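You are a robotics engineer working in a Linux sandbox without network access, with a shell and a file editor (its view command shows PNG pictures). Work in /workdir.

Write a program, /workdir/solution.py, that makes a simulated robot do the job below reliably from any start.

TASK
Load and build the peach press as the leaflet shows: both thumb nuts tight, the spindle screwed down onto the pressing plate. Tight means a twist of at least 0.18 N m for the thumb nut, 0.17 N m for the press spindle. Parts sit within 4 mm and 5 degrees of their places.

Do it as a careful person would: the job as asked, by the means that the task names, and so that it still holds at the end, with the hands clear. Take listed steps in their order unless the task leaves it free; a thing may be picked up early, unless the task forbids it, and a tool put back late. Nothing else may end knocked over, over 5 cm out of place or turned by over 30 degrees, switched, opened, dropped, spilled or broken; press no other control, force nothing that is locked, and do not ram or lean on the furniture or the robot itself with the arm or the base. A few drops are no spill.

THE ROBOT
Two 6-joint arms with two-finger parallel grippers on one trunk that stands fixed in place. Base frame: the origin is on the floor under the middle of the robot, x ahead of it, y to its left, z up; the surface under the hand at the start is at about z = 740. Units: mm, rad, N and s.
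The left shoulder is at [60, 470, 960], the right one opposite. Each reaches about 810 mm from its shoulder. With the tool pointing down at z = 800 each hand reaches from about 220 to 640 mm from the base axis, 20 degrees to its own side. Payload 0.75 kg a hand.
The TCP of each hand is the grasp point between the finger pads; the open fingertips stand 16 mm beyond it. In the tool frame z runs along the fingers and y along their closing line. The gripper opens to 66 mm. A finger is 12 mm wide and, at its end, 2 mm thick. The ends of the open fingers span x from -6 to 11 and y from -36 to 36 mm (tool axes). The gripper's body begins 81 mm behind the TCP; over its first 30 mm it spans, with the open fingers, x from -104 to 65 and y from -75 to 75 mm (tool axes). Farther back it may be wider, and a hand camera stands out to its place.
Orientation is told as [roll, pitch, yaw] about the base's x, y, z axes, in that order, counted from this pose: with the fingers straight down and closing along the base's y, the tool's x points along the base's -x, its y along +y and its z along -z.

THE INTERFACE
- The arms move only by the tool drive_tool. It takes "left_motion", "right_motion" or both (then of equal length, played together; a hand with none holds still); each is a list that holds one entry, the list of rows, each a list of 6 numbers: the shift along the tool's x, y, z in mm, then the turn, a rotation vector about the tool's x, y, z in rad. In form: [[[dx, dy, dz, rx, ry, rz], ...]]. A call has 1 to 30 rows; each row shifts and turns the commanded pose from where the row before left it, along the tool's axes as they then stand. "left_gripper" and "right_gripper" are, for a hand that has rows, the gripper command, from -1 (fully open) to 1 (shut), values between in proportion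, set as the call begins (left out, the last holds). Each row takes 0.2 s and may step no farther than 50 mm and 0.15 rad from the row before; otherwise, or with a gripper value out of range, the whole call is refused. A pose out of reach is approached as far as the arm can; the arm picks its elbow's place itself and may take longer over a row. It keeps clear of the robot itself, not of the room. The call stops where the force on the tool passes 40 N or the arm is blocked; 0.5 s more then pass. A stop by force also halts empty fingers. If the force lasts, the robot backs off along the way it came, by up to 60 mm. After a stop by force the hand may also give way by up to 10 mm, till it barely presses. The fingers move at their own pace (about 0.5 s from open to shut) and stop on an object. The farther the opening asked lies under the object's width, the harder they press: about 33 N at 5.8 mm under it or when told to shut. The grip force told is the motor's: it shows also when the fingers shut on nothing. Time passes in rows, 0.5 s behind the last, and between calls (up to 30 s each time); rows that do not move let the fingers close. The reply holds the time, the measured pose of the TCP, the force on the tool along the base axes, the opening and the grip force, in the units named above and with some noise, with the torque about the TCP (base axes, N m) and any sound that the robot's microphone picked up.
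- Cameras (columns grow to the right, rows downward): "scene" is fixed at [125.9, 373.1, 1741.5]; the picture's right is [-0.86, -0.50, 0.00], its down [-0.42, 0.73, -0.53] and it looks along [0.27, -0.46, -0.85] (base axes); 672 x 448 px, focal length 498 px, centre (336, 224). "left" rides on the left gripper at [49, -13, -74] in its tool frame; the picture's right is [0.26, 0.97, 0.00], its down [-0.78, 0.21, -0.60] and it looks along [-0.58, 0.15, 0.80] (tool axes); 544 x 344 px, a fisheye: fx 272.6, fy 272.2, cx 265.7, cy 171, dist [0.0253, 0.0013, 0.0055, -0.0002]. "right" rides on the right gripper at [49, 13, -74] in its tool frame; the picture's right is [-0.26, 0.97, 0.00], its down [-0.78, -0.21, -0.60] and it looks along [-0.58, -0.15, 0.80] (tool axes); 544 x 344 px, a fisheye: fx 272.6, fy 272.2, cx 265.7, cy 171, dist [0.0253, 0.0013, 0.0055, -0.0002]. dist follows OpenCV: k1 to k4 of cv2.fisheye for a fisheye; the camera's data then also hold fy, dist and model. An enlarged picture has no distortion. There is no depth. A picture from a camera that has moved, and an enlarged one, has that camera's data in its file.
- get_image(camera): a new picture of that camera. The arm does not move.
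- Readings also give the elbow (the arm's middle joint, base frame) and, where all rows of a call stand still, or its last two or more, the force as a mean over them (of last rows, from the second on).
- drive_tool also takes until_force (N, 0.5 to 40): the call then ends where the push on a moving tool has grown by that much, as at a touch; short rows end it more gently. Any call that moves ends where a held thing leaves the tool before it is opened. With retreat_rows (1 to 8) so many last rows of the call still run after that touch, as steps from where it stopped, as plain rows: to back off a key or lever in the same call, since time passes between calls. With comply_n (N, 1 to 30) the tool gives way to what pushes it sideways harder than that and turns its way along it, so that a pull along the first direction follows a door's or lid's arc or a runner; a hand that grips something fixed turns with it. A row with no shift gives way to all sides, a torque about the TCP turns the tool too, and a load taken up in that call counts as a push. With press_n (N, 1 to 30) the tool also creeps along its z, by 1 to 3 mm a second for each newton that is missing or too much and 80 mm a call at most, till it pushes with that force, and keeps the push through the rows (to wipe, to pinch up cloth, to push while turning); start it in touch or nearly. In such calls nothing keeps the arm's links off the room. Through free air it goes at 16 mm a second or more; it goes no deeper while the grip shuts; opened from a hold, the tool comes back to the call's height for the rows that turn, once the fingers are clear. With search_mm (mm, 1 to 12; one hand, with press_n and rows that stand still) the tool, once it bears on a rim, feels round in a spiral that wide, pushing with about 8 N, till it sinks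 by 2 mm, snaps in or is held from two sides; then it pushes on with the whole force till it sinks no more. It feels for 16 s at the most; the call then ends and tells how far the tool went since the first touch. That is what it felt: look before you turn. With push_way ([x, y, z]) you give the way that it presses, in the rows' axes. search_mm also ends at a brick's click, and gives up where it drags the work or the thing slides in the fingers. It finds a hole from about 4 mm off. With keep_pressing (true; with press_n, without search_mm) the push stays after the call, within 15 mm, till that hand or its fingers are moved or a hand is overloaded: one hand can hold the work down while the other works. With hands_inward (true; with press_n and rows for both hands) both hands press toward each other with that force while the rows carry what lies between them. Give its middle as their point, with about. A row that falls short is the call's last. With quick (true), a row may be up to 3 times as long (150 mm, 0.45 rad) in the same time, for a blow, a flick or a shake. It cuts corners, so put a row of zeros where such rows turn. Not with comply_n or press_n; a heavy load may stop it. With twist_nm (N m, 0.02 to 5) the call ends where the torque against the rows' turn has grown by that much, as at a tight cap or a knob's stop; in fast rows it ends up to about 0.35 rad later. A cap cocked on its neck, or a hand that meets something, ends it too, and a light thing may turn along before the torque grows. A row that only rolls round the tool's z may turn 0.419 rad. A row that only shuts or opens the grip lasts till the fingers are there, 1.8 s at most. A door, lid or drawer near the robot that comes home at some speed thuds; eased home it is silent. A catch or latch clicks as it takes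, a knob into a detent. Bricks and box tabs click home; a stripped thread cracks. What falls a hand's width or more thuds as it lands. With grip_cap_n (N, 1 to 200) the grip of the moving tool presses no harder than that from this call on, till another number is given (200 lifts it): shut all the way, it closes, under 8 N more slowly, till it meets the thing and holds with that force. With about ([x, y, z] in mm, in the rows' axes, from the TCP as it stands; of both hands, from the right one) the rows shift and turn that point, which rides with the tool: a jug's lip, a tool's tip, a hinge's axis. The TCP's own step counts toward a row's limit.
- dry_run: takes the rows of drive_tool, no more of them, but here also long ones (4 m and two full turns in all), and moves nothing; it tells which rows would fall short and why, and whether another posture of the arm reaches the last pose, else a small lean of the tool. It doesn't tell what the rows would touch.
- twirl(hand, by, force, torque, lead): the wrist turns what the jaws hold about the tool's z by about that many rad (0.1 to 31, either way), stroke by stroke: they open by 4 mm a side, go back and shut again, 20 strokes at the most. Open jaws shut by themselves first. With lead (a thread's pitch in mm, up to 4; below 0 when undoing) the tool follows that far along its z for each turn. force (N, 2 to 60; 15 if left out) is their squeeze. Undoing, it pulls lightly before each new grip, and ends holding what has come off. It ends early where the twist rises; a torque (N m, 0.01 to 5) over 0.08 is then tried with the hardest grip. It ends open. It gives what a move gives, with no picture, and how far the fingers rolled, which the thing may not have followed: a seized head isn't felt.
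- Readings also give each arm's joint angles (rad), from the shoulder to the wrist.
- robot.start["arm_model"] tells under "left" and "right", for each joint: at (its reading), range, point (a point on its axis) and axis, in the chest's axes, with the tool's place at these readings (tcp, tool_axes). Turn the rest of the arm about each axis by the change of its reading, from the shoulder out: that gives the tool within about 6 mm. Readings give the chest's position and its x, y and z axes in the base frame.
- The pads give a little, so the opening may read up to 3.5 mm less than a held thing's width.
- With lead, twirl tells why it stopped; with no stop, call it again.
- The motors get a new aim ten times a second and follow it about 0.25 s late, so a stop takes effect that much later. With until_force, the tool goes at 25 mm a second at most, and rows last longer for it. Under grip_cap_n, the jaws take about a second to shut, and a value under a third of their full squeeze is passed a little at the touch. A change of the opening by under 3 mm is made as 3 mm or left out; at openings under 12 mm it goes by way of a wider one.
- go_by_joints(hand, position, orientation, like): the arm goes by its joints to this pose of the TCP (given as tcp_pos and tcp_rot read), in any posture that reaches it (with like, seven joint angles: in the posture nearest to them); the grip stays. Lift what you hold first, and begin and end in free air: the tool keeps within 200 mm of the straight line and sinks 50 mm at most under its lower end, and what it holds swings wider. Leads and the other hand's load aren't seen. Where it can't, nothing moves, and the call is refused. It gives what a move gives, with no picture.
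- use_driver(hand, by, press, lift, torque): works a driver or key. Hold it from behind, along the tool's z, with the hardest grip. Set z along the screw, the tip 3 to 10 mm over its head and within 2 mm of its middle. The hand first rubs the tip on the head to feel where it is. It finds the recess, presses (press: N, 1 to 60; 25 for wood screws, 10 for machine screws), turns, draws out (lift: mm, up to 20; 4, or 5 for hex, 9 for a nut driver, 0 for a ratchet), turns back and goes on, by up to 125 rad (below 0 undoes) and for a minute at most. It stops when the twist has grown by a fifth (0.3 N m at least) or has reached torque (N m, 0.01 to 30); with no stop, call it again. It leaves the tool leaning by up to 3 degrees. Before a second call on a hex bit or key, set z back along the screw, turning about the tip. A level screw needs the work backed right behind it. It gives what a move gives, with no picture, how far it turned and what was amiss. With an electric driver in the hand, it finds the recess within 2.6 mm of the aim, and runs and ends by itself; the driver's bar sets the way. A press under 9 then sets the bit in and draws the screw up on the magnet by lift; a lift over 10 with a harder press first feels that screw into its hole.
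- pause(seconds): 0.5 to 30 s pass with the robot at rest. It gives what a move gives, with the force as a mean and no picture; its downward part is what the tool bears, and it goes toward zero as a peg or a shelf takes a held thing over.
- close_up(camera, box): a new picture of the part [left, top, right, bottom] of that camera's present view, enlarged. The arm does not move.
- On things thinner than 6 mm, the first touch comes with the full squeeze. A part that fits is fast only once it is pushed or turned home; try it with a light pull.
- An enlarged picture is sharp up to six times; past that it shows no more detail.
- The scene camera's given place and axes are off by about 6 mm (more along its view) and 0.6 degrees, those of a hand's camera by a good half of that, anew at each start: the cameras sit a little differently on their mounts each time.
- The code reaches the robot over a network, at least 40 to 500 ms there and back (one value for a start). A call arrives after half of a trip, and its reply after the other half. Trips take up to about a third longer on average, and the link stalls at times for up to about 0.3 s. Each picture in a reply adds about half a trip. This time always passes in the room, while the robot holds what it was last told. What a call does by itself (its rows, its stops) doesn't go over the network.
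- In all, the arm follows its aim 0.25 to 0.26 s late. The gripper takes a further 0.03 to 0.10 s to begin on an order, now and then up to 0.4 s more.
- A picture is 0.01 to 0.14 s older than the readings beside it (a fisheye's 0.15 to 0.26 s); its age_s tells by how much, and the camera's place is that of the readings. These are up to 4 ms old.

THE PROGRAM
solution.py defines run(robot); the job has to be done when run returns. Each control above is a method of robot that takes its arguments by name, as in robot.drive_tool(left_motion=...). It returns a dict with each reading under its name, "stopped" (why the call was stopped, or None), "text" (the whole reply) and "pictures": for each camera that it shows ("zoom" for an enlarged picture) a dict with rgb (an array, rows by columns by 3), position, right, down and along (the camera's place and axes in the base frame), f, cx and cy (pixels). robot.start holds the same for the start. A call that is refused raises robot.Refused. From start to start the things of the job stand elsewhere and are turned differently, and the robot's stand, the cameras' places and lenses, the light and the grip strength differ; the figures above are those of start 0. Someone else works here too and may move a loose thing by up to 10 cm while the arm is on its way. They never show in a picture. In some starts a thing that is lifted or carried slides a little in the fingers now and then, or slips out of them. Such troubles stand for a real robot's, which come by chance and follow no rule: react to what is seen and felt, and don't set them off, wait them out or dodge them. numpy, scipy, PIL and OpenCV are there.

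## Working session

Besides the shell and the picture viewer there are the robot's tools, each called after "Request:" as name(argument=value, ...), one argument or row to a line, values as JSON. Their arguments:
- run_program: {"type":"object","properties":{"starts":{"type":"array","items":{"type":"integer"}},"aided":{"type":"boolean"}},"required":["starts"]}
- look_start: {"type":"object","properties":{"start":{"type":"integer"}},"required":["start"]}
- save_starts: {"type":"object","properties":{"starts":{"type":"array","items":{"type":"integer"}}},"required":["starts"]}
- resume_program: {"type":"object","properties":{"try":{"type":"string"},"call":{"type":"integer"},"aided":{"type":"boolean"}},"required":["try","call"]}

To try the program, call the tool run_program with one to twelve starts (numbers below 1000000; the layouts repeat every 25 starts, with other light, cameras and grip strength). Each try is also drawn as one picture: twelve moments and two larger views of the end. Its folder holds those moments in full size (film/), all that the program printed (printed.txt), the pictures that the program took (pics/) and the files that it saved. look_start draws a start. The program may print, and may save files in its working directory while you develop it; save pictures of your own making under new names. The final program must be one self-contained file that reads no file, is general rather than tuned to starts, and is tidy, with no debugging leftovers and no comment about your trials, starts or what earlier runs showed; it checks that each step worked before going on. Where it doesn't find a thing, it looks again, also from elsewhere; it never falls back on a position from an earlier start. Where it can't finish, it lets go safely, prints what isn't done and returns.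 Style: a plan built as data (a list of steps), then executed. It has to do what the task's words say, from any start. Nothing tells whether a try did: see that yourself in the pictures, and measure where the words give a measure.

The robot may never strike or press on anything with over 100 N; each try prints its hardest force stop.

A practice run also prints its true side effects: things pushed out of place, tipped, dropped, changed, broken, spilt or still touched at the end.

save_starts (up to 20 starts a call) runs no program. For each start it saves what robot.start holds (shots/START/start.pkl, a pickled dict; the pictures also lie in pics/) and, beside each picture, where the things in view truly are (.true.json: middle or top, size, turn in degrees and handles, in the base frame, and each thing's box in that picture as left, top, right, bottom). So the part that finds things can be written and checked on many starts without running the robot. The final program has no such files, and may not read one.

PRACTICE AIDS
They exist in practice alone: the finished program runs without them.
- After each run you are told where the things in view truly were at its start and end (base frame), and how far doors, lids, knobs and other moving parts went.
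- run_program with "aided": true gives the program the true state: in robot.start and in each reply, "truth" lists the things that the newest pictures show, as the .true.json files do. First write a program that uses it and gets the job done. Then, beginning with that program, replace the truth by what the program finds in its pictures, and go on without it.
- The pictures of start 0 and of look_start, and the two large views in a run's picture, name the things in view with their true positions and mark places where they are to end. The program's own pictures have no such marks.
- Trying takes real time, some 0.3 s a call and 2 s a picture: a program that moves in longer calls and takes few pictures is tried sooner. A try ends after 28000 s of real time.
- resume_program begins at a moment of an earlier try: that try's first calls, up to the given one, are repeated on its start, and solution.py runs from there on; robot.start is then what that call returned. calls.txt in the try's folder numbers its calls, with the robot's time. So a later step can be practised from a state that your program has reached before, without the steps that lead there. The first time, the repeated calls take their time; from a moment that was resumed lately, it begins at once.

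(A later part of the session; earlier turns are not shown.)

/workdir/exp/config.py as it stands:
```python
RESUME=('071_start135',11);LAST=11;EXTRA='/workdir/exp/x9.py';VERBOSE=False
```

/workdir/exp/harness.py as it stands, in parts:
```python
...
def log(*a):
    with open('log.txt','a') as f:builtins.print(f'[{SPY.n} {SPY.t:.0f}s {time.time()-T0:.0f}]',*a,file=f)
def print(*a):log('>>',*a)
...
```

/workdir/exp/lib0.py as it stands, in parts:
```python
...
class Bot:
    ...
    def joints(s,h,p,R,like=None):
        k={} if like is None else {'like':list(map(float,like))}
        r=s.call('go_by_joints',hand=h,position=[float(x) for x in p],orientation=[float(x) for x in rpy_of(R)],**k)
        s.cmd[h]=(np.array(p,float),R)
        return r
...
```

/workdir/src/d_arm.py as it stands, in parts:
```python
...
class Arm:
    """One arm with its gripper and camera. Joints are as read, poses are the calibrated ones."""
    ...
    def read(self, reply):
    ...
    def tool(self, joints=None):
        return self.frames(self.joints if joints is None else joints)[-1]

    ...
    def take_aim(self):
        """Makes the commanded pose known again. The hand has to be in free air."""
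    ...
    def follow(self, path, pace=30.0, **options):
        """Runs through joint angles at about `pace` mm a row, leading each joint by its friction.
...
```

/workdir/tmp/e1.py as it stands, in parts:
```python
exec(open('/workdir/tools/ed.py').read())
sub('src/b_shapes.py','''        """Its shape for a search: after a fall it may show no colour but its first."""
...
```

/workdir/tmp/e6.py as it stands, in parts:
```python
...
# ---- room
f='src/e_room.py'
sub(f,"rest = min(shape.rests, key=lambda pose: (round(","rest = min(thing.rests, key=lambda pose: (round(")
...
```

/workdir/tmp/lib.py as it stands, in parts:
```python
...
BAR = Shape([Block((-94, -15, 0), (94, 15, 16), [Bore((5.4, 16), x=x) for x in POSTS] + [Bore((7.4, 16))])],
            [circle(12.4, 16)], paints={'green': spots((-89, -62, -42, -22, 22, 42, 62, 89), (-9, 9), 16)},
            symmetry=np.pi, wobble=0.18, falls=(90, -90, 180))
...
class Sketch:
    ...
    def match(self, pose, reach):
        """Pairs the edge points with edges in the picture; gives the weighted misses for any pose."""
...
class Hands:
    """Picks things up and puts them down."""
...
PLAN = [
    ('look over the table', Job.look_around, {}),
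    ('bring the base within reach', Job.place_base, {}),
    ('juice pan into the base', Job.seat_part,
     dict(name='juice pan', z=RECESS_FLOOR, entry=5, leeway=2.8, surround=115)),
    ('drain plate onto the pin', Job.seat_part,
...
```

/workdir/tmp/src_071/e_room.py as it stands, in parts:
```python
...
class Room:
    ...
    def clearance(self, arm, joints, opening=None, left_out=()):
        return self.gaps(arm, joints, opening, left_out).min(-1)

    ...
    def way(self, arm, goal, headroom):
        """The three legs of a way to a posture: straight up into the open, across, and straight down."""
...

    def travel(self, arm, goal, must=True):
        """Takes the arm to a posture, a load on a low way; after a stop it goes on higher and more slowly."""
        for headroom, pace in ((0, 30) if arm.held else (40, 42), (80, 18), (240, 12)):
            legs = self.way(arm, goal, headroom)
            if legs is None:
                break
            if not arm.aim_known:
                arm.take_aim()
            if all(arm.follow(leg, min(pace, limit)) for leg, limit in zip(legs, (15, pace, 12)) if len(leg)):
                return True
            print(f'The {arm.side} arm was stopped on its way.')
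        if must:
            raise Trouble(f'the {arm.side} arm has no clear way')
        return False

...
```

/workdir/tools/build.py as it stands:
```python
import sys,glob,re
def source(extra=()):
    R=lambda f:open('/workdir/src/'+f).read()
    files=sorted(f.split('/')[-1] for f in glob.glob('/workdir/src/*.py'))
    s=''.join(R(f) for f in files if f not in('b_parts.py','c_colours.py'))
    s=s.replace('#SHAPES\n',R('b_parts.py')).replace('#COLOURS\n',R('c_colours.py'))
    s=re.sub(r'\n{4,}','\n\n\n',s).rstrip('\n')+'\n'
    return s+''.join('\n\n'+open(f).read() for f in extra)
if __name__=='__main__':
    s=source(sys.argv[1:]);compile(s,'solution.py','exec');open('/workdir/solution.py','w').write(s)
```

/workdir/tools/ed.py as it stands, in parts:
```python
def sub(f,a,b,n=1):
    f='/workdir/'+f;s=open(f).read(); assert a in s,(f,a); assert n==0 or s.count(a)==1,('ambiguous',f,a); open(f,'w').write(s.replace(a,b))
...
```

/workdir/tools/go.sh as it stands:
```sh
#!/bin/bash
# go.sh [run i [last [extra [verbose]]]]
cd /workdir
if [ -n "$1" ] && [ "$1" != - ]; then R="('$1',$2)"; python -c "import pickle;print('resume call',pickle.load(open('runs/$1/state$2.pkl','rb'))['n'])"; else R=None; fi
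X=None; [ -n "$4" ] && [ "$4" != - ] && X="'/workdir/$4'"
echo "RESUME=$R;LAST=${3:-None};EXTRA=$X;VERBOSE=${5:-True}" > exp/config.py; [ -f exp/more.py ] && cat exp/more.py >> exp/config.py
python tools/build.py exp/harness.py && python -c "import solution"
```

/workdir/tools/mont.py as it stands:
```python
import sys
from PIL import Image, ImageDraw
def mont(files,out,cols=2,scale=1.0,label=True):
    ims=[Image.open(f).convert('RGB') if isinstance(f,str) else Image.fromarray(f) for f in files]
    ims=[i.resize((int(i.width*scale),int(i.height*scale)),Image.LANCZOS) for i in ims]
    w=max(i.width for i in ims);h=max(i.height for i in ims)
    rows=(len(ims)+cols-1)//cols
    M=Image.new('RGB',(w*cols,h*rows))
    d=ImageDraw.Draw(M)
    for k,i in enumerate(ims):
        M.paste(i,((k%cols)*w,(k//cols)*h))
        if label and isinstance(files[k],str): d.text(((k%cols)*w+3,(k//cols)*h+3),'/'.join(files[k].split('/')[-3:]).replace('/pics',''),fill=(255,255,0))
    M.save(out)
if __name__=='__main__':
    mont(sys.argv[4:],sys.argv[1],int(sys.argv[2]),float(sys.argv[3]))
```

```bash
cd /workdir; grep -v "find_caught\|stroke\|  measure \|examine" runs/073_start135/log.txt | cut -c1-150 | head -50
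```

```text
[706 0s 0] == end
[707 1094s 1] >> first thumb nut: looking for it again
[718 1108s 19] nut at [ 361.8 -207.4  754.9] [-0.3 -1.   0. ]
[723 1120s 30]   recheck NUT e0.54 p0.86 s1.00 moved [ 0.7 -1.6 -0.3] [-0.   0.3  0. ] 
[723 1120s 30]   recheck NUT e0.56 p0.86 s1.00 moved [ 0.6 -1.5 -0.2] [-0.1  0.3  0.3] 
[741 1141s 44]   grip right 16.6 33.4 tilt 30 q [0.52, 0.74, 1.57, 0.36, 1.2, 0.59]
[745 1145s 50]   measure_load NUT e0.52 p1.00 s0.48 moved [-0.  -1.  -0.3] [-0.3 -0.6  0.2] 
[745 1145s 51]   measure_load NUT e0.58 p1.00 s0.48 moved [-0.3 -2.4 -0.2] [-0.2 -0.4  1.3] 
[745 1145s 51]   measure_load NUT e0.61 p1.00 s0.47 moved [ 0.5  2.6 -0.6] [-0.6 -0.6 -3.2] 
[750 1162s 80]   measure_load NUT e0.65 p1.00 s0.48 moved [ 0.2  0.7 -0.1] [ 0.2  0.1 -0.1] 
[750 1162s 80]   measure_load NUT e0.62 p1.00 s0.47 moved [ 0.1  0.7 -0.1] [ 0.1  0.  -0.7] 
[755 1170s 90]   hand_over NUT e0.72 p0.85 s0.90 moved [-0.8 -5.8  0.3] [ 0.5 -0.1 -0. ] 
[771 1190s 113]   grip left 28.3 32.9 tilt 37 q [-1.04, 0.59, 1.2, -0.07, 0.64, -0.02]
[777 1201s 126]   measure_load NUT e0.86 p1.00 s0.69 moved [ 0.   0.3 -1.8] [-0.1 -0.   0. ] 
[777 1201s 126]   measure_load NUT e0.87 p1.00 s0.69 moved [ 0.   0.3 -1.8] [-0. -0. -0.] 
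[781 1208s 134]   measure_load NUT e0.89 p1.00 s0.69 moved [-0.  0. -0.] [ 0.  0. -0.] 
[781 1208s 134]   measure_load NUT e0.89 p1.00 s0.69 moved [-0.  0. -0.] [0. 0. 0.] 
[792 1221s 146]   recheck NUT e0.86 p1.00 s1.00 moved [-0.1  0.1  1.2] [ 0.1  0.6 -1.4] 
[799 1236s 158]   recheck NUT e0.69 p0.75 s1.00 moved [ 0.7  0.1 -0.2] [-0.3  0.1 -0. ] 
[799 1236s 158]   recheck NUT e0.67 p0.74 s1.00 moved [ 0.7 -0.  -0.1] [-0.4  0.2 -0.2] 
[806 1245s 164]   grip right 27.0 32.8 tilt 0 q [1.1, 0.88, 1.21, -0.03, 1.02, -0.43]
[811 1252s 173]   measure_load NUT e0.81 p1.00 s0.67 moved [-2.6  1.7 -0.5] [0.4 0.  0. ] 
[811 1252s 173]   measure_load NUT e0.81 p1.00 s0.67 moved [-2.6  1.7 -0.5] [0.5 0.1 0. ] 
[817 1259s 183]   measure_load NUT e0.81 p1.00 s0.67 moved [-0. -0.  0.] [-0.2  0.1 -0. ] 
[817 1259s 183]   measure_load NUT e0.80 p1.00 s0.67 moved [-0. -0.  0.] [-0.3  0.1 -0. ] 
[822 1266s 193]   onto_pegs STUD_END e0.80 p1.00 s1.00 moved [ 0.2 -0.2  0. ] [-0. -0.  0.] 
[832 1278s 215]   measure_load NUT e0.83 p1.00 s0.66 moved [-0.1 -0.  -0.1] [-0.3 -0.2  0. ] 
[832 1278s 215]   measure_load NUT e0.83 p1.00 s0.66 moved [-0.1 -0.  -0.1] [-0.3 -0.2  0. ] 
[837 1285s 227]   is_seated NUT e0.77 p1.00 s1.00 moved [ 0.6 -0.7  0.5] [-0.2 -0.1  0. ] 
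[837 1285s 227] == end2
```

```bash
cd /workdir; tools/go.sh 071_start135 10 11 - False; grep -n "^5[3-5][0-9] " runs/071_start135/trace.txt | cut -c1-150
```

```text
resume call 503
374:530 801 l follow<straight<grasp 4 [558.9, 6.3, 790.4] [0.68, 1.07, 0.83, 0.37, 0.71, 2.62] F [-14, 12, 3] o 43.9 
375:531 803 l settle<grasp<pick 4 [561.1, 3.4, 792.9] [0.68, 1.08, 0.8, 0.37, 0.73, 2.63] F [-10, 8, 1] o 43.9 
376:532 804 l settle<grasp<pick 1 [562.0, 3.4, 793.0] [0.68, 1.09, 0.79, 0.36, 0.73, 2.63] F [4, -2, 2] o 43.9 
377:533 805 l settle<grasp<pick 1 [560.3, 5.1, 786.8] [0.68, 1.09, 0.81, 0.36, 0.72, 2.63] F [8, -5, 0] o 43.9 
378:534 806 l settle<grasp<pick 4 [558.7, 5.2, 769.6] [0.68, 1.12, 0.79, 0.37, 0.71, 2.63] F [-11, 8, 0] o 43.9 
379:535 807 l settle<grasp<pick 1 [562.2, 1.2, 776.7] [0.68, 1.12, 0.78, 0.38, 0.7, 2.63] F [1, -1, 1] o 43.9 
380:536 809 l settle<grasp<pick 4 [563.3, -0.2, 771.2] [0.68, 1.14, 0.75, 0.37, 0.71, 2.63] F [-7, 6, 2] o 43.9 
381:537 810 l settle<grasp<pick 4 [562.6, -2.9, 766.5] [0.69, 1.16, 0.73, 0.37, 0.72, 2.64] F [-1, 2, 0] o 43.9 
382:538 811 l settle<grasp<pick 1 [564.7, -3.4, 769.9] [0.69, 1.16, 0.72, 0.36, 0.72, 2.64] F [-10, 9, 2] o 43.9 
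383:539 812 l grip<grasp<pick 1 [564.3, -3.7, 771.0] [0.69, 1.16, 0.72, 0.35, 0.72, 2.64] F [-14, 11, 0] o 29.4 
384:540 814 l follow<straight<pick 6 [560.0, -0.6, 777.9] [0.69, 1.14, 0.72, 0.34, 0.77, 2.66] F [12, -10, -7] o 29.4 
385:541 816 l settle<pick<set_aside 1 [561.9, -3.2, 787.1] [0.69, 1.14, 0.7, 0.34, 0.78, 2.66] F [-14, 11, -1] o 29.4 
386:542 816 l settle<pick<set_aside 1 [567.1, -6.9, 802.4] [0.69, 1.13, 0.67, 0.33, 0.79, 2.66] F [-16, 12, 0] o 29.4 
387:543 817 l settle<pick<set_aside 1 [566.6, -5.9, 795.2] [0.69, 1.14, 0.68, 0.34, 0.78, 2.66] F [8, -6, -2] o 29.4 
388:544 819 l follow<travel<hover 28 [564.1, -5.7, 792.5] [0.69, 1.14, 0.69, 0.34, 0.78, 2.65] F [7, -6, -2] o 29.4 STOP
389:545 820 l take_aim<travel<hover J [564.6, -5.6, 794.1] [0.69, 1.14, 0.68, 0.34, 0.78, 2.65] F [4, -3, -2] o 29.4 
390:546 822 l follow<travel<hover 8 [558.7, -1.3, 825.7] [0.69, 1.12, 0.6, 0.3, 0.96, 2.72] F [14, -12, -14] o 29.4 
391:547 824 l follow<travel<hover 30 [556.7, -1.6, 823.5] [0.69, 1.12, 0.6, 0.3, 0.96, 2.7] F [-13, 11, -1] o 29.4 STOP
392:548 825 l take_aim<travel<hover J [557.0, -2.0, 823.1] [0.69, 1.12, 0.6, 0.3, 0.96, 2.7] F [10, -8, -1] o 29.4 
393:549 827 l follow<travel<hover 10 [554.1, -1.4, 902.6] [0.69, 1.07, 0.42, 0.28, 1.18, 2.76] F [-15, 12, -3] o 29.4 
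394:550 830 l follow<travel<hover 30 [529.4, 1.9, 875.2] [0.69, 1.1, 0.44, 0.33, 1.27, 2.58] F [-15, 12, -3] o 29.4 STOP
395:551 831 l take_aim<travel<hover J [529.4, 2.0, 875.5] [0.69, 1.1, 0.43, 0.33, 1.27, 2.58] F [-9, 7, -4] o 29.4 
396:552 832 l follow<travel<hover 30 [526.0, 3.4, 862.6] [0.69, 1.11, 0.45, 0.32, 1.27, 2.56] F [-13, 10, -2] o 29.4 STOP
397:553 833 l take_aim<travel<hover J [526.1, 2.0, 865.5] [0.69, 1.12, 0.44, 0.33, 1.28, 2.55] F [8, -7, -1] o 29.4 
398:554 834 l follow<travel<hover 2 [524.1, 3.6, 870.5] [0.69, 1.11, 0.44, 0.33, 1.29, 2.55] F [-13, 10, -4] o 29.4 
399:555 837 l follow<travel<hover 30 [519.7, 4.5, 900.2] [0.7, 1.06, 0.42, 0.31, 1.34, 2.47] F [-14, 10, -4] o 29.4 STOP
400:556 838 l take_aim<travel<hover J [519.4, 4.9, 891.7] [0.7, 1.08, 0.42, 0.31, 1.34, 2.47] F [16, -14, -3] o 29.4 
401:557 840 l follow<travel<hover 4 [516.9, 7.5, 925.7] [0.7, 1.05, 0.36, 0.3, 1.41, 2.49] F [-23, 19, -9] o 29.4 
402:558 847 l follow<travel<hover 30 [446.9, 38.4, 934.2] [0.77, 0.91, 0.55, 0.2, 1.64, 1.57] F [17, -17, 0] o 29.4 
403:559 853 l follow<travel<hover 30 [364.4, 98.1, 985.8] [0.85, 0.7, 0.79, 0.08, 1.94, 0.48] F [11, -13, -1] o 29.4 
```

Request:
resume_program(
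  try="071_start135",
  call=503,
)

```text
start 135: the program ran to its end; ended at 941 s after 119 calls; force stops 1, the hardest at 40 N; side effects: none; picture: runs/074_start135/film.png
truly, at the start (base frame, mm): press base middle [329.0, -138.0, 811.0], turned -143.0 degrees; juice pan middle [280.0, 102.0, 753.0], turned 177.0 degrees; drain plate middle [502.0, 264.0, 764.0], turned -106.0 degrees; press sleeve middle [278.0, 243.0, 773.0], turned -175.0 degrees; peach ring middle [296.0, -369.0, 752.0], turned -88.0 degrees; divider plate middle [525.0, 346.0, 762.0], turned -106.0 degrees; peach ring middle [298.0, -445.0, 752.0], turned -88.0 degrees; pressing plate middle [478.0, 182.0, 779.0], turned -106.0 degrees; cross bar middle [606.0, -96.0, 748.0], turned 119.0 degrees; thumb nut middle [506.0, -306.0, 748.0], turned 48.0 degrees; thumb nut middle [414.0, -308.0, 748.0], turned 8.0 degrees; press spindle middle [605.0, -366.0, 758.0], turned 52.0 degrees; fruit dish middle [297.0, -407.0, 744.0], turned -88.0 degrees; plate board middle [502.0, 264.0, 750.0], turned -106.0 degrees
truly, at the end (base frame, mm): press base middle [329.0, -138.0, 811.0], turned -143.0 degrees; juice pan middle [330.0, -138.0, 765.0], turned -100.0 degrees; press sleeve middle [328.0, -137.0, 789.0], turned 26.0 degrees; peach ring middle [329.0, -135.0, 793.0], turned -52.0 degrees; divider plate middle [330.0, -137.0, 782.0], turned -10.0 degrees; pressing plate middle [328.0, -139.0, 820.0], turned -176.0 degrees; cross bar middle [328.0, -139.0, 863.0], turned 37.0 degrees; thumb nut middle [506.0, -306.0, 748.0], turned 48.0 degrees; thumb nut middle [414.0, -308.0, 748.0], turned 8.0 degrees; press spindle middle [605.0, -366.0, 758.0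], turned 52.0 degrees; fruit dish middle [297.0, -407.0, 744.0], turned -88.0 degrees; spindle rest middle [600.0, -315.0, 760.0], turned -79.0 degrees; plate board middle [502.0, 264.0, 750.0], turned -106.0 degrees
```

```bash
cd /workdir; grep "travel\|STOP" runs/074_start135/trace.txt | cut -c1-150 | head -40; grep "!!\|>>" runs/074_start135/log.txt | cut -c1-200; grep "^\[54[0-9].*!!\|^\[55[0-9].*!!" runs/071_start135/log.txt | cut -c1-160
```

```text
504 751 l follow<travel<rake 11 [559.5, 9.0, 856.9] [0.65, 0.89, 1.05, 0.68, 0.58, -0.87] F [2, -1, 3] o 66.0 
505 752 l follow<travel<rake 4 [560.0, 9.6, 821.7] [0.64, 0.95, 1.05, 0.72, 0.53, -0.92] F [-2, 1, 3] o 66.0 
516 771 l follow<travel<park 7 [541.3, 50.8, 886.4] [0.6, 0.71, 1.27, 0.72, 0.59, -0.94] F [-1, 1, -5] o 66.0 
517 775 l follow<travel<park 13 [392.9, 463.4, 1093.7] [-0.03, -0.13, 1.61, 0.09, 1.59, 0.04] F [9, 0, 4] o 66.0 
518 778 r follow<travel<look_down_on 13 [520.4, -66.5, 989.5] [0.73, 0.79, 0.61, -0.04, 1.43, -0.01] F [-13, -12, -5] o 66.0 
521 788 r follow<travel<park 13 [386.4, -475.0, 1086.8] [0.01, -0.14, 1.64, -0.04, 1.59, -0.01] F [8, 2, 2] o 66.0 
522 792 l follow<travel<approach 18 [554.4, 18.3, 843.1] [0.67, 0.93, 0.92, 0.34, 0.76, 2.69] F [-12, 11, 3] o 66.0 
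523 793 l follow<travel<approach 4 [555.7, 18.6, 816.6] [0.67, 0.97, 0.94, 0.35, 0.7, 2.66] F [2, -1, 4] o 66.0 
547 822 l follow<travel<hover 3 [559.7, -0.4, 785.4] [0.69, 1.12, 0.74, 0.34, 0.76, 2.69] F [16, -13, -7] o 29.4 
548 824 l follow<travel<hover 28 [559.9, -3.4, 792.8] [0.69, 1.11, 0.73, 0.36, 0.77, 2.67] F [5, -5, -2] o 29.4 STOP
549 825 l take_aim<travel<hover J [559.6, -3.6, 792.6] [0.69, 1.11, 0.74, 0.36, 0.77, 2.66] F [4, -3, -2] o 29.4 
550 828 l follow<travel<hover 8 [546.6, 4.9, 799.4] [0.69, 1.1, 0.7, 0.33, 0.92, 2.71] F [10, -7, -1] o 29.4 STOP
551 828 l take_aim<travel<hover J [545.4, 4.8, 799.1] [0.69, 1.1, 0.7, 0.34, 0.92, 2.71] F [-6, 4, -1] o 29.4 
552 832 l follow<travel<hover 16 [540.5, 4.4, 924.3] [0.69, 1.04, 0.41, 0.3, 1.27, 2.8] F [-15, 11, -4] o 29.4 
553 839 l follow<travel<hover 30 [391.0, -2.6, 994.4] [0.78, 0.81, 0.63, 0.53, 1.62, 1.85] F [12, -13, -1] o 29.4 
554 842 l follow<travel<hover 12 [338.1, 7.1, 1023.8] [0.82, 0.73, 0.7, 0.62, 1.76, 1.52] F [11, -11, 1] o 29.4 
555 848 l follow<travel<hover 23 [345.0, 2.3, 791.1] [0.82, 0.92, 1.13, 0.64, 1.21, 1.18] F [2, 0, 1] o 29.4 
574 870 l follow<travel<park 4 [366.8, 18.6, 839.8] [0.76, 0.86, 1.08, 0.64, 1.33, 1.23] F [-1, 0, -5] o 66.0 
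575 874 l follow<travel<park 14 [390.4, 460.3, 1093.1] [-0.02, -0.15, 1.63, 0.09, 1.57, 0.04] F [9, 0, 4] o 66.0 
576 878 r follow<travel<approach 17 [304.6, 3.3, 831.8] [1.1, 0.75, 1.18, -0.03, 1.19, 0.54] F [-5, -11, 1] o 66.0 
577 880 r follow<travel<approach 4 [306.1, 5.8, 803.8] [1.1, 0.8, 1.2, -0.03, 1.11, 0.54] F [2, 2, 3] o 66.0 
591 899 r follow<travel<hover 11 [325.3, -128.0, 924.5] [0.92, 0.29, 1.64, -0.02, 1.17, 0.25] F [-1, 0, -1] o 29.4 
[548 824s 715] !! drive_tool ['stops so far: 1, the hardest at 40 N', 'stopped in row 4 (left hand): the force on the tool passed its limit at 40 N (the readings are from after the stop); the commande
[548 824s 715] >> The left arm was stopped on its way.
[550 828s 719] !! drive_tool ['stops so far: 2, the hardest at 40 N', 'stopped in row 8 (left hand): the arm was blocked; the commanded pose is now the measured one']
[550 828s 719] >> The left arm was stopped on its way.
[544 819s 905] !! drive_tool ['stops so far: 1, the hardest at 40 N', 'stopped in row 4 (left hand): the force on the tool passed its limit at 40 N (the reading
[547 824s 910] !! drive_tool ['stops so far: 2, the hardest at 40 N', 'stopped in row 3 (left hand): the force on the tool passed its limit at 40 N (the reading
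[550 830s 916] !! drive_tool ['stops so far: 3, the hardest at 40 N', 'stopped in row 8 (left hand): the force on the tool passed its limit at 40 N (the reading
[552 832s 920] !! drive_tool ['stops so far: 4, the hardest at 40 N', 'stopped in row 4 (left hand): the force on the tool passed its limit at 40 N (the reading
[555 837s 925] !! drive_tool ['stops so far: 5, the hardest at 40 N', 'stopped in row 10 (left hand): the force on the tool passed its limit at 40 N (the readin
```

```bash
cd /workdir && cp tmp/src_071/d_arm.py src/d_arm.py && cat > tmp/e2.py <<'EOF'
exec(open('/workdir/tools/ed.py').read())
sub('src/e_room.py','''    def travel(self, arm, goal, must=True):
''','''    def fold(self, arm):
        """Bends a stretched arm, shoulder and elbow in turn: under load, their joint friction reads as a great force."""
        bend = 1.0 - arm.joints[2]
        raised = arm.joints - [0, bend, 0.02, 0, 0, 0]
        legs = np.linspace([arm.joints, raised], [raised, raised + [0, 0.02, bend, 0, 0, 0]], 13, axis=1)[:, 1:]
        if bend > 0.12 and self.clearance(arm, legs).min() > min(self.clearance(arm, arm.joints) - 1, 12):
            all(arm.follow(leg, 15) for leg in legs)

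    def travel(self, arm, goal, must=True):
''')
sub('src/e_room.py','''            legs = self.way(arm, goal, headroom)
            if legs is None:
                break
            if not arm.aim_known:
                arm.take_aim()
''','''            if not arm.aim_known:
                arm.take_aim()
            if arm.held and arm.held.shape is BAR:
                self.fold(arm)
            legs = self.way(arm, goal, headroom)
            if legs is None:
                break
''')
EOF
python tmp/e2.py; tools/go.sh 071_start135 10 11 - False
```

```text
resume call 503
```

Request:
resume_program(
  try="071_start135",
  call=503,
)

```text
start 135: the program ran to its end; ended at 951 s after 125 calls; force stops 1, the hardest at 40 N; side effects: none; picture: runs/075_start135/film.png
truly, at the start (base frame, mm): press base middle [329.0, -138.0, 811.0], turned -143.0 degrees; juice pan middle [280.0, 102.0, 753.0], turned 177.0 degrees; drain plate middle [502.0, 264.0, 764.0], turned -106.0 degrees; press sleeve middle [278.0, 243.0, 773.0], turned -175.0 degrees; peach ring middle [296.0, -369.0, 752.0], turned -88.0 degrees; divider plate middle [525.0, 346.0, 762.0], turned -106.0 degrees; peach ring middle [298.0, -445.0, 752.0], turned -88.0 degrees; pressing plate middle [478.0, 182.0, 779.0], turned -106.0 degrees; cross bar middle [606.0, -96.0, 748.0], turned 119.0 degrees; thumb nut middle [506.0, -306.0, 748.0], turned 48.0 degrees; thumb nut middle [414.0, -308.0, 748.0], turned 8.0 degrees; press spindle middle [605.0, -366.0, 758.0], turned 52.0 degrees; fruit dish middle [297.0, -407.0, 744.0], turned -88.0 degrees; plate board middle [502.0, 264.0, 750.0], turned -106.0 degrees
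truly, at the end (base frame, mm): press base middle [329.0, -138.0, 811.0], turned -143.0 degrees; juice pan middle [330.0, -138.0, 765.0], turned -100.0 degrees; press sleeve middle [328.0, -137.0, 789.0], turned 26.0 degrees; pressing plate middle [328.0, -139.0, 820.0], turned -176.0 degrees; cross bar middle [328.0, -138.0, 863.0], turned 37.0 degrees; thumb nut middle [506.0, -306.0, 748.0], turned 48.0 degrees; thumb nut middle [414.0, -308.0, 748.0], turned 8.0 degrees; press spindle middle [605.0, -366.0, 758.0], turned 52.0 degrees; fruit dish middle [297.0, -407.0, 744.0], turned -88.0 degrees; spindle rest middle [600.0, -315.0, 760.0], turned -79.0 degrees; plate board middle [502.0, 264.0, 750.0], turned -106.0 degrees
```

```bash
cd /workdir; grep "travel\|STOP" runs/075_start135/trace.txt | cut -c1-150 | sed -n 8,18p; grep "!!\|>>" runs/075_start135/log.txt | cut -c1-200
```

```text
527 797 l follow<travel<approach 5 [560.4, 30.3, 811.9] [0.63, 0.9, 1.19, 0.82, 0.42, -0.99] F [-6, 5, 4] o 66.0 
549 826 l follow<travel<hover 28 [567.6, -4.5, 795.3] [0.66, 1.04, 0.96, 0.72, 0.49, -0.88] F [-2, 2, -3] o 29.4 STOP
550 827 l take_aim<travel<hover J [567.8, -4.5, 795.0] [0.66, 1.05, 0.96, 0.72, 0.49, -0.88] F [8, -5, -2] o 29.4 
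551 829 l follow<travel<hover 8 [554.9, 3.6, 791.7] [0.66, 1.03, 0.96, 0.61, 0.59, -0.76] F [3, -1, -1] o 29.4 STOP
552 830 l take_aim<travel<hover J [554.6, 4.3, 790.4] [0.66, 1.03, 0.96, 0.61, 0.59, -0.76] F [10, -6, -2] o 29.4 
553 835 l follow<travel<hover 23 [545.7, 0.5, 1030.8] [0.66, 0.91, 0.38, 0.39, 1.24, -0.42] F [-13, 9, -7] o 29.4 
554 842 l follow<travel<hover 30 [417.1, 25.5, 1016.7] [0.67, 0.8, 0.63, 0.7, 1.67, -1.38] F [18, -14, 2] o 29.4 
555 845 l follow<travel<hover 11 [376.0, 41.7, 1028.2] [0.67, 0.76, 0.71, 0.8, 1.82, -1.72] F [11, -8, 0] o 29.4 
556 850 l follow<travel<hover 23 [381.6, 40.2, 790.9] [0.67, 0.99, 1.07, 0.77, 1.36, -2.11] F [-8, 7, 1] o 29.4 
570 868 l follow<travel<park 4 [402.9, 58.3, 846.2] [0.62, 0.9, 1.04, 0.74, 1.46, -2.04] F [2, -1, -5] o 66.0 
571 873 l follow<travel<park 20 [391.3, 460.8, 1092.1] [-0.03, -0.14, 1.63, 0.1, 1.58, 0.03] F [9, 0, 3] o 66.0 
[549 826s 70] !! drive_tool ['stops so far: 1, the hardest at 40 N', 'stopped in row 5 (left hand): the force on the tool passed its limit at 40 N (the readings are from after the stop); the commanded
[549 826s 70] >> The left arm was stopped on its way.
[551 829s 74] !! drive_tool ['stops so far: 2, the hardest at 40 N', 'stopped in row 8 (left hand): the arm was blocked; the commanded pose is now the measured one']
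[551 829s 74] >> The left arm was stopped on its way.
```

```bash
cd /workdir && git status 2>/dev/null | head -1; diff -rq src tmp/src_071; sed -n '/^54[0-9] /p' runs/075_start135/trace.txt | cut -c1-150; ls runs/075_start135/film; cat > exp/x10.py <<'EOF'
_drive=Arm.drive
def drive(self,aims,**o):
    ok=_drive(self,aims,**o)
    if not ok and self.held:
        for c in('scene',self.side):
            r=robot.get_image(camera=c);cv2.imwrite(f'stop{robot.n}_{c}.png',r['pictures'][c]['rgb'][...,::-1])
        t=r.get('truth');log('truth',[(x['name'],x['centre'],x['yaw'],x.get('tilt')) for x in ((t['things'] if isinstance(t,dict) else t) or []) if x['name'] in('cross bar','leaflet')])
        log('bar model',(self.tool()@self.in_hand)[:3,[0,3]].T,'aim was',np.round(aims[-1],2).tolist())
    return ok
Arm.drive=drive
_pick=Hands.pick
class Enough(Exception):pass
_pd=Hands.measure_load
def stop(self,arm):raise Enough()
Hands.measure_load=stop
try:
    title,action,details=PLAN[10];action(job,**details)
except Enough:log('== end2')
EOF
tools/go.sh 071_start135 10 10 exp/x10.py True
```

```text
Files src/b_shapes.py and tmp/src_071/b_shapes.py differ
Files src/e_room.py and tmp/src_071/e_room.py differ
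Files src/g_grips.py and tmp/src_071/g_grips.py differ
Files src/h_builder.py and tmp/src_071/h_builder.py differ
540 814 l settle<grasp<pick 4 [568.7, 1.9, 770.8] [0.66, 1.07, 0.99, 0.78, 0.42, -0.92] F [-1, 0, 1] o 43.9 
541 815 l settle<grasp<pick 4 [568.7, 2.0, 769.1] [0.66, 1.08, 0.98, 0.75, 0.43, -0.89] F [-4, 3, 4] o 44.2 
542 816 l settle<grasp<pick 1 [569.5, 0.9, 770.4] [0.66, 1.08, 0.98, 0.76, 0.42, -0.91] F [-2, 3, 2] o 43.9 
543 818 l grip<grasp<pick 1 [569.7, 0.8, 770.5] [0.66, 1.08, 0.98, 0.76, 0.42, -0.91] F [-8, 6, 1] o 29.4 
544 820 l follow<straight<pick 5 [564.7, 4.5, 773.2] [0.66, 1.06, 1.0, 0.71, 0.45, -0.85] F [13, -10, -9] o 29.4 
545 821 l settle<pick<set_aside 4 [564.3, 3.2, 777.0] [0.66, 1.05, 1.0, 0.72, 0.45, -0.86] F [1, -1, -5] o 29.4 
546 822 l settle<pick<set_aside 1 [568.5, 0.0, 786.2] [0.66, 1.05, 0.98, 0.7, 0.47, -0.85] F [-9, 6, 0] o 29.4 
547 823 l settle<pick<set_aside 1 [569.7, -1.6, 789.8] [0.66, 1.05, 0.97, 0.71, 0.47, -0.85] F [-7, 5, 0] o 29.4 
548 824 l settle<pick<set_aside 1 [572.1, -4.8, 796.9] [0.66, 1.05, 0.95, 0.71, 0.47, -0.86] F [-9, 6, -1] o 29.4 
549 826 l follow<travel<hover 28 [567.6, -4.5, 795.3] [0.66, 1.04, 0.96, 0.72, 0.49, -0.88] F [-2, 2, -3] o 29.4 STOP
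00_746s.png
01_746s.png
02_792s.png
03_792s.png
04_835s.png
05_835s.png
06_879s.png
07_879s.png
08_928s.png
09_928s.png
10_951s.png
11_951s.png
resume call 503
```

Request:
resume_program(
  try="071_start135",
  call=503,
  aided=true,
)

```text
start 135: the program ran to its end; ended at 860 s after 82 calls; force stops 7, the hardest at 40 N; side effects: pp bar is still touched; picture: runs/076_start135/film.png
truly, at the start (base frame, mm): press base middle [329.0, -138.0, 811.0], turned -143.0 degrees; juice pan middle [280.0, 102.0, 753.0], turned 177.0 degrees; drain plate middle [502.0, 264.0, 764.0], turned -106.0 degrees; press sleeve middle [278.0, 243.0, 773.0], turned -175.0 degrees; peach ring middle [296.0, -369.0, 752.0], turned -88.0 degrees; divider plate middle [525.0, 346.0, 762.0], turned -106.0 degrees; peach ring middle [298.0, -445.0, 752.0], turned -88.0 degrees; pressing plate middle [478.0, 182.0, 779.0], turned -106.0 degrees; cross bar middle [606.0, -96.0, 748.0], turned 119.0 degrees; thumb nut middle [506.0, -306.0, 748.0], turned 48.0 degrees; thumb nut middle [414.0, -308.0, 748.0], turned 8.0 degrees; press spindle middle [605.0, -366.0, 758.0], turned 52.0 degrees; fruit dish middle [297.0, -407.0, 744.0], turned -88.0 degrees; plate board middle [502.0, 264.0, 750.0], turned -106.0 degrees
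truly, at the end (base frame, mm): press base middle [329.0, -138.0, 811.0], turned -143.0 degrees; juice pan middle [330.0, -138.0, 765.0], turned -100.0 degrees; press sleeve middle [328.0, -137.0, 789.0], turned 26.0 degrees; pressing plate middle [328.0, -139.0, 820.0], turned -176.0 degrees; cross bar middle [545.0, -25.0, 778.0], turned 111.0 degrees; thumb nut middle [506.0, -306.0, 748.0], turned 48.0 degrees; thumb nut middle [414.0, -308.0, 748.0], turned 8.0 degrees; press spindle middle [605.0, -366.0, 758.0], turned 52.0 degrees; leaflet middle [781.0, -60.0, 873.0], turned -90.0 degrees; plate board middle [502.0, 264.0, 750.0], turned -106.0 degrees; spindle rest middle [600.0, -315.0, 760.0], turned -79.0 degrees; fruit dish middle [297.0, -407.0, 744.0], turned -88.0 degrees
FAILED 10 Trouble('the left arm has no clear way')
```

```bash
cd /workdir; ls runs/076_start135 | tr '\n' ' '; sed -n '/^5[4-9][0-9] /p' runs/076_start135/trace.txt | cut -c1-140; grep "!!\|>>\|truth \[(\|bar model" runs/076_start135/log.txt | cut -c1-170; python tools/mont.py tmp/o.png 2 1 $(ls runs/076_start135/stop*_scene.png | sed -n '1p;3p') $(ls runs/076_start135/stop*_left.png | sed -n '1p;3p')
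```

```text
calls.txt film film.png fits.pkl log.txt ov0507.jpg ov0526.jpg pics printed.txt solution.py state99.pkl stop546_scene.png stop547_left.png stop549_scene.png stop550_left.png stop553_scene.png stop554_left.png stop556_scene.png stop557_left.png stop560_scene.png stop561_left.png stop563_scene.png stop564_left.png stop567_scene.png stop568_left.png stop570_scene.png stop571_left.png stop574_scene.png stop575_left.png stop577_scene.png stop578_left.png stop581_scene.png stop582_left.png stop584_scene.png stop585_left.png survey.pkl trace.txt 540 814 l settle<grasp<pick 1 [578.4, -22.4, 772.6] [0.68, 1.18, 0.78, 0.63, 0.49, -0.74] F [-4, 3, 1] o 43.9 
541 815 l grip<grasp<pick 1 [578.1, -21.9, 772.6] [0.68, 1.17, 0.78, 0.62, 0.5, -0.74] F [-12, 8, 3] o 29.6 
542 817 l follow<straight<pick 6 [574.2, -18.8, 778.0] [0.68, 1.15, 0.8, 0.59, 0.52, -0.69] F [12, -8, -9] o 29.6 
543 818 l settle<pick<set_aside 1 [575.1, -21.3, 783.6] [0.68, 1.15, 0.79, 0.6, 0.53, -0.71] F [-6, 4, -1] o 29.6 
544 819 l settle<pick<set_aside 1 [578.5, -23.8, 793.2] [0.68, 1.14, 0.77, 0.59, 0.54, -0.71] F [-11, 9, 0] o 29.6 
545 822 l follow<fold<travel 14 [580.2, -26.9, 800.7] [0.68, 1.14, 0.75, 0.6, 0.54, -0.72] F [-5, 4, -2] o 29.6 STOP
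548 824 l follow<travel<hover 29 [578.7, -26.9, 798.2] [0.68, 1.14, 0.76, 0.6, 0.55, -0.73] F [-11, 8, 0] o 29.6 STOP
551 826 l take_aim<travel<hover J [577.6, -26.6, 797.8] [0.68, 1.14, 0.76, 0.6, 0.55, -0.73] F [-12, 9, 0] o 29.6 
552 828 l follow<fold<travel 15 [577.0, -28.1, 799.3] [0.68, 1.14, 0.76, 0.62, 0.55, -0.75] F [3, -3, -3] o 29.6 STOP
555 831 l follow<travel<hover 10 [570.8, -25.8, 797.5] [0.68, 1.14, 0.75, 0.58, 0.61, -0.71] F [-2, 0, -2] o 29.6 STOP
558 833 l take_aim<travel<hover J [571.0, -25.8, 797.3] [0.68, 1.14, 0.75, 0.58, 0.61, -0.71] F [5, -3, -2] o 29.6 
559 835 l follow<fold<travel 15 [572.7, -28.6, 806.1] [0.68, 1.13, 0.74, 0.59, 0.61, -0.73] F [3, -3, -2] o 29.6 STOP
562 838 l follow<travel<hover 18 [564.3, -23.8, 799.5] [0.68, 1.13, 0.74, 0.56, 0.67, -0.69] F [-2, 0, -1] o 29.6 STOP
565 840 l take_aim<travel<hover J [564.9, -23.8, 799.4] [0.68, 1.13, 0.74, 0.56, 0.67, -0.69] F [7, -4, -2] o 29.6 
566 843 l follow<fold<travel 16 [565.4, -26.0, 805.1] [0.68, 1.13, 0.73, 0.56, 0.67, -0.7] F [-3, 1, -1] o 29.6 STOP
569 845 l follow<travel<hover 19 [559.2, -22.2, 791.0] [0.69, 1.13, 0.76, 0.55, 0.67, -0.68] F [-9, 7, -1] o 29.6 STOP
572 847 l take_aim<travel<hover J [558.7, -22.7, 790.5] [0.69, 1.13, 0.76, 0.56, 0.66, -0.69] F [2, -2, -2] o 29.6 
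573 849 l follow<fold<travel 15 [559.9, -25.6, 798.7] [0.69, 1.13, 0.75, 0.56, 0.67, -0.7] F [7, -6, -1] o 29.6 STOP
576 852 l follow<travel<hover 10 [553.4, -20.7, 791.6] [0.69, 1.13, 0.76, 0.54, 0.71, -0.68] F [3, -2, -1] o 29.6 STOP
579 854 l take_aim<travel<hover J [553.4, -20.5, 790.4] [0.69, 1.13, 0.76, 0.55, 0.7, -0.68] F [0, 2, -2] o 29.6 
580 856 l follow<fold<travel 14 [556.2, -24.3, 805.2] [0.69, 1.11, 0.75, 0.55, 0.7, -0.69] F [7, -6, -1] o 29.6 STOP
583 860 l follow<travel<hover 20 [547.5, -18.7, 803.6] [0.69, 1.1, 0.75, 0.52, 0.77, -0.65] F [6, -5, 0] o 29.6 STOP
[545 822s 72] !! drive_tool ['stops so far: 1', 'stopped in row 9 (left hand): the arm was blocked; the commanded pose is now the measured one']
[547 822s 74] truth [('cross bar', [578.0, -38.0, 776.0], 115.0, 2), ('leaflet', [781.0, -60.0, 873.0], -90.0, 0)]
[547 822s 74] bar model [[ -0.4   0.9  -0. ]
[548 824s 76] !! drive_tool ['stops so far: 2, the hardest at 40 N', 'stopped in row 4 (left hand): the force on the tool passed its limit at 40 N (the readings are from 
[550 824s 78] truth [('cross bar', [577.0, -38.0, 773.0], 115.0, 2), ('leaflet', [781.0, -60.0, 873.0], -90.0, 0)]
[550 824s 78] bar model [[ -0.4   0.9  -0. ]
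[550 824s 78] >> The left arm was stopped on its way.
[552 828s 82] !! drive_tool ['stops so far: 3, the hardest at 40 N', 'stopped in row 9 (left hand): the arm was blocked; the commanded pose is now the measured one']
[554 828s 83] truth [('cross bar', [575.0, -39.0, 774.0], 114.0, 1), ('leaflet', [781.0, -60.0, 873.0], -90.0, 0)]
[554 828s 83] bar model [[ -0.4   0.9  -0. ]
[555 831s 86] !! drive_tool ['stops so far: 4, the hardest at 40 N', 'stopped in row 7 (left hand): the force on the tool passed its limit at 40 N (the readings are from 
[557 831s 88] truth [('cross bar', [569.0, -36.0, 772.0], 113.0, 1), ('leaflet', [781.0, -60.0, 873.0], -90.0, 0)]
[557 831s 88] bar model [[ -0.4   0.9   0. ]
[557 831s 88] >> The left arm was stopped on its way.
[559 835s 92] !! drive_tool ['stops so far: 5, the hardest at 40 N', 'stopped in row 7 (left hand): the force on the tool passed its limit at 40 N (the readings are from 
[561 835s 94] truth [('cross bar', [571.0, -38.0, 781.0], 113.0, 0), ('leaflet', [781.0, -60.0, 873.0], -90.0, 0)]
[561 835s 94] bar model [[ -0.4   0.9   0. ]
[562 838s 97] !! drive_tool ['stops so far: 6, the hardest at 40 N', 'stopped in row 9 (left hand): the force on the tool passed its limit at 40 N (the readings are from 
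[564 838s 99] truth [('cross bar', [562.0, -32.0, 774.0], 112.0, 4), ('leaflet', [781.0, -60.0, 873.0], -90.0, 0)]
[564 838s 99] bar model [[ -0.4   0.9   0.1]
[564 838s 99] >> The left arm was stopped on its way.
[564 838s 99] >> cross bar: the left arm has no clear way
[566 843s 103] !! drive_tool ['stops so far: 7, the hardest at 40 N', 'stopped in row 9 (left hand): the arm was blocked; the commanded pose is now the measured one']
[568 843s 105] truth [('cross bar', [563.0, -35.0, 780.0], 112.0, 3), ('leaflet', [781.0, -60.0, 873.0], -90.0, 0)]
[568 843s 105] bar model [[ -0.4   0.9   0.1]
[569 845s 107] !! drive_tool ['stops so far: 8, the hardest at 40 N', 'stopped in row 4 (left hand): the force on the tool passed its limit at 40 N (the readings are from
[571 845s 109] truth [('cross bar', [557.0, -30.0, 766.0], 112.0, 5), ('leaflet', [781.0, -60.0, 873.0], -90.0, 0)]
[571 845s 109] bar model [[ -0.4   0.9   0.1]
[571 845s 109] >> The left arm was stopped on its way.
[573 849s 112] !! drive_tool ['stops so far: 9, the hardest at 40 N', 'stopped in row 8 (left hand): the force on the tool passed its limit at 40 N (the readings are from
[575 849s 114] truth [('cross bar', [557.0, -34.0, 773.0], 112.0, 4), ('leaflet', [781.0, -60.0, 873.0], -90.0, 0)]
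[575 849s 114] bar model [[ -0.4   0.9   0.1]
[576 852s 117] !! drive_tool ['stops so far: 10, the hardest at 40 N', 'stopped in row 7 (left hand): the force on the tool passed its limit at 40 N (the readings are fro
[578 852s 119] truth [('cross bar', [551.0, -28.0, 766.0], 111.0, 6), ('leaflet', [781.0, -60.0, 873.0], -90.0, 0)]
[578 852s 119] bar model [[ -0.4   0.9   0.1]
[578 852s 119] >> The left arm was stopped on its way.
[580 856s 123] !! drive_tool ['stops so far: 11, the hardest at 40 N', 'stopped in row 9 (left hand): the arm was blocked; the commanded pose is now the measured one']
[582 856s 125] truth [('cross bar', [552.0, -31.0, 777.0], 111.0, 5), ('leaflet', [781.0, -60.0, 873.0], -90.0, 0)]
[582 856s 125] bar model [[ -0.4   0.9   0.1]
[583 860s 128] !! drive_tool ['stops so far: 12, the hardest at 40 N', 'stopped in row 10 (left hand): the arm was blocked; the commanded pose is now the measured one']
[585 860s 130] truth [('cross bar', [545.0, -25.0, 778.0], 111.0, 9), ('leaflet', [781.0, -60.0, 873.0], -90.0, 0)]
[585 860s 130] bar model [[ -0.3   0.9   0.1]
[585 860s 130] >> The left arm was stopped on its way.
```

View /workdir/tmp/o.png

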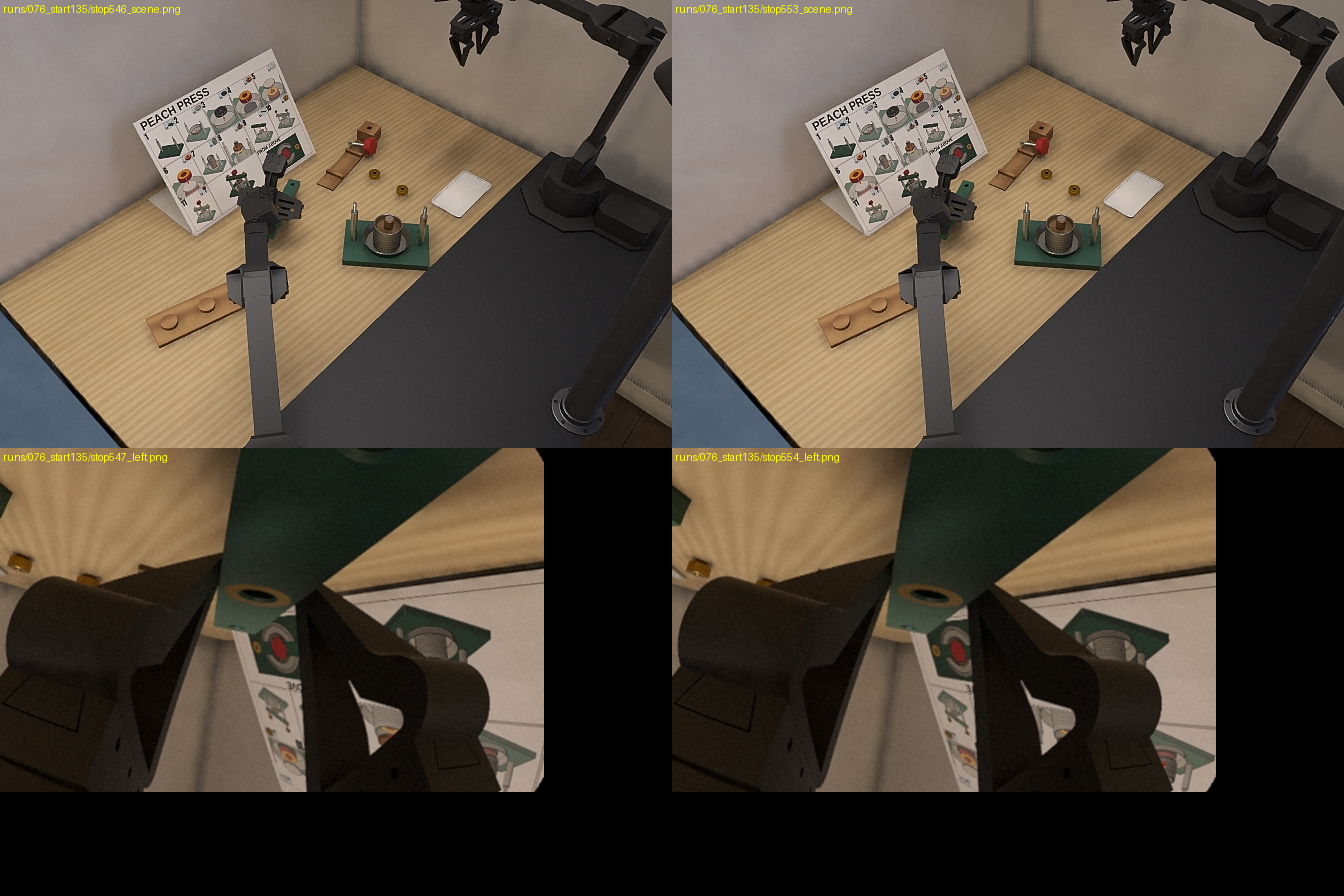

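```bash
cd /workdir && cp tmp/src_071/e_room.py src/e_room.py && cat > tmp/t95.py <<'EOF'
import glob,re,numpy as np
rows=[]
for f in sorted(glob.glob('/workdir/runs/0[4-7]*/trace.txt')):
    log=open(f.replace('trace','log')).read()
    rech=[(int(a),b) for a,b in re.findall(r'\[(\d+) [^\]]*\]\s+recheck (\w+)',log)]
    L=[]
    for l in open(f):
        m=re.match(r'(\d+) (\d+) (\w) (\S+) (\w+) (\[.*?\]) (\[.*?\]) F (\[.*?\]) o (\S+) ?(STOP)?',l)
        if m:L.append((int(m[1]),m[3],m[4],eval(m[6]),eval(m[7]),eval(m[8]),bool(m[10])))
    for i,x in enumerate(L):
        if x[2]=='follow<straight<pick':
            name=[b for a,b in rech if a<x[0]][-1];p0=L[i-1][3];sh=np.array([60,470 if x[1]=='l' else -470]);r=np.hypot(*(np.array(p0[:2])-sh))
            nxt=[y for y in L[i+1:i+10] if 'travel' in y[2]][:3]
            rows.append((name,r,x[3][2]-p0[2],L[i-1][4][1],any(y[6] for y in nxt),f.split('/')[-2],x[1]))
for name in sorted({r[0] for r in rows}):
    R=sorted([r for r in rows if r[0]==name],key=lambda r:-r[1])
    print(name,len(R),' '.join(f'{r[1]:.0f}/{r[2]:.0f}{"!" if r[4] else ""}' for r in R[:(60 if name=='BAR' else 16)]))
print([(r[5],round(r[1]),r[3]) for r in rows if r[0]=='BAR' and r[1]>640])
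EOF
python tmp/t95.py
```

```text
BAR 131 714/5! 713/3! 693/3! 692/7! 691/4! 689/11! 687/9! 668/8 663/-23 663/6 663/7! 661/9! 660/11! 660/14! 659/10 658/10 644/19 643/-23! 639/16 639/15! 638/14 638/14 637/9 636/12 636/-20 622/-24 618/12 605/16 602/15 601/18 601/14 599/15 599/15! 595/15 593/11 589/14 582/16 573/19 572/18 569/15 569/18 567/17 566/16 565/16 562/18 559/19 556/12 555/16 555/15 554/-21 545/20 545/-24 545/19 544/13 543/16 543/-21 538/18 525/19 513/13 485/18
DIVIDER 119 703/16 701/16 700/16 613/19 592/24 587/23 587/23 582/24 580/20 579/17 570/19 570/22 568/24 568/20 568/21 567/23
DRAIN 116 697/12 697/19 693/17 677/12 661/22 631/21 627/21 627/22 626/21 626/21 616/22 615/22! 613/18 612/20 612/21 612/24
NUT 231 696/18 694/13 693/14 693/19 688/12 687/18 677/19 677/16 677/13 676/17 672/18 672/17 672/16 672/10 672/9 671/10
PAN 158 631/14 631/16 612/20 612/18 612/18 600/18 597/-23 597/17 593/20 586/16 586/21 585/22 585/17 584/-23 583/18 580/-19
PRESSER 95 698/20 696/21 695/24 695/24 694/22 691/20 690/17 690/19 669/-23 656/21 656/18 655/22 653/19 650/20 646/20 646/19
RING 192 638/21 617/-21 534/20 528/19 522/23 515/22 507/22 504/21 495/23 494/23 478/-27 476/22 470/21 464/-23 461/23 458/20
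SLEEVE 106 564/16 563/15 562/22 561/21 501/22 494/-27 483/22 482/24 476/26 472/22 470/20 462/24 457/24 457/23 450/21 447/23!
SPINDLE 102 672/13 672/8 671/12 668/14 664/12 660/14 660/16 641/18 638/20 637/19 636/20 636/14 633/14 633/16 623/-19 596/18
[('045_start2', 659, 1.09), ('046_start10', 663, 0.95), ('046_start10', 687, 1.13), ('046_start7', 643, 1.02), ('046_start7', 661, 1.16), ('052_start27', 668, 1.1), ('054_start32', 663, 1.15), ('054_start52', 658, 1.1), ('056_start60', 689, 1.16), ('056_start69', 644, 1.17), ('060_start82', 660, 1.17), ('061_start107', 663, 1.14), ('063_start110', 713, 1.17), ('071_start132', 660, 1.17), ('071_start135', 692, 1.16), ('074_start135', 691, 1.14), ('075_start135', 693, 1.08), ('076_start135', 714, 1.17)]
```

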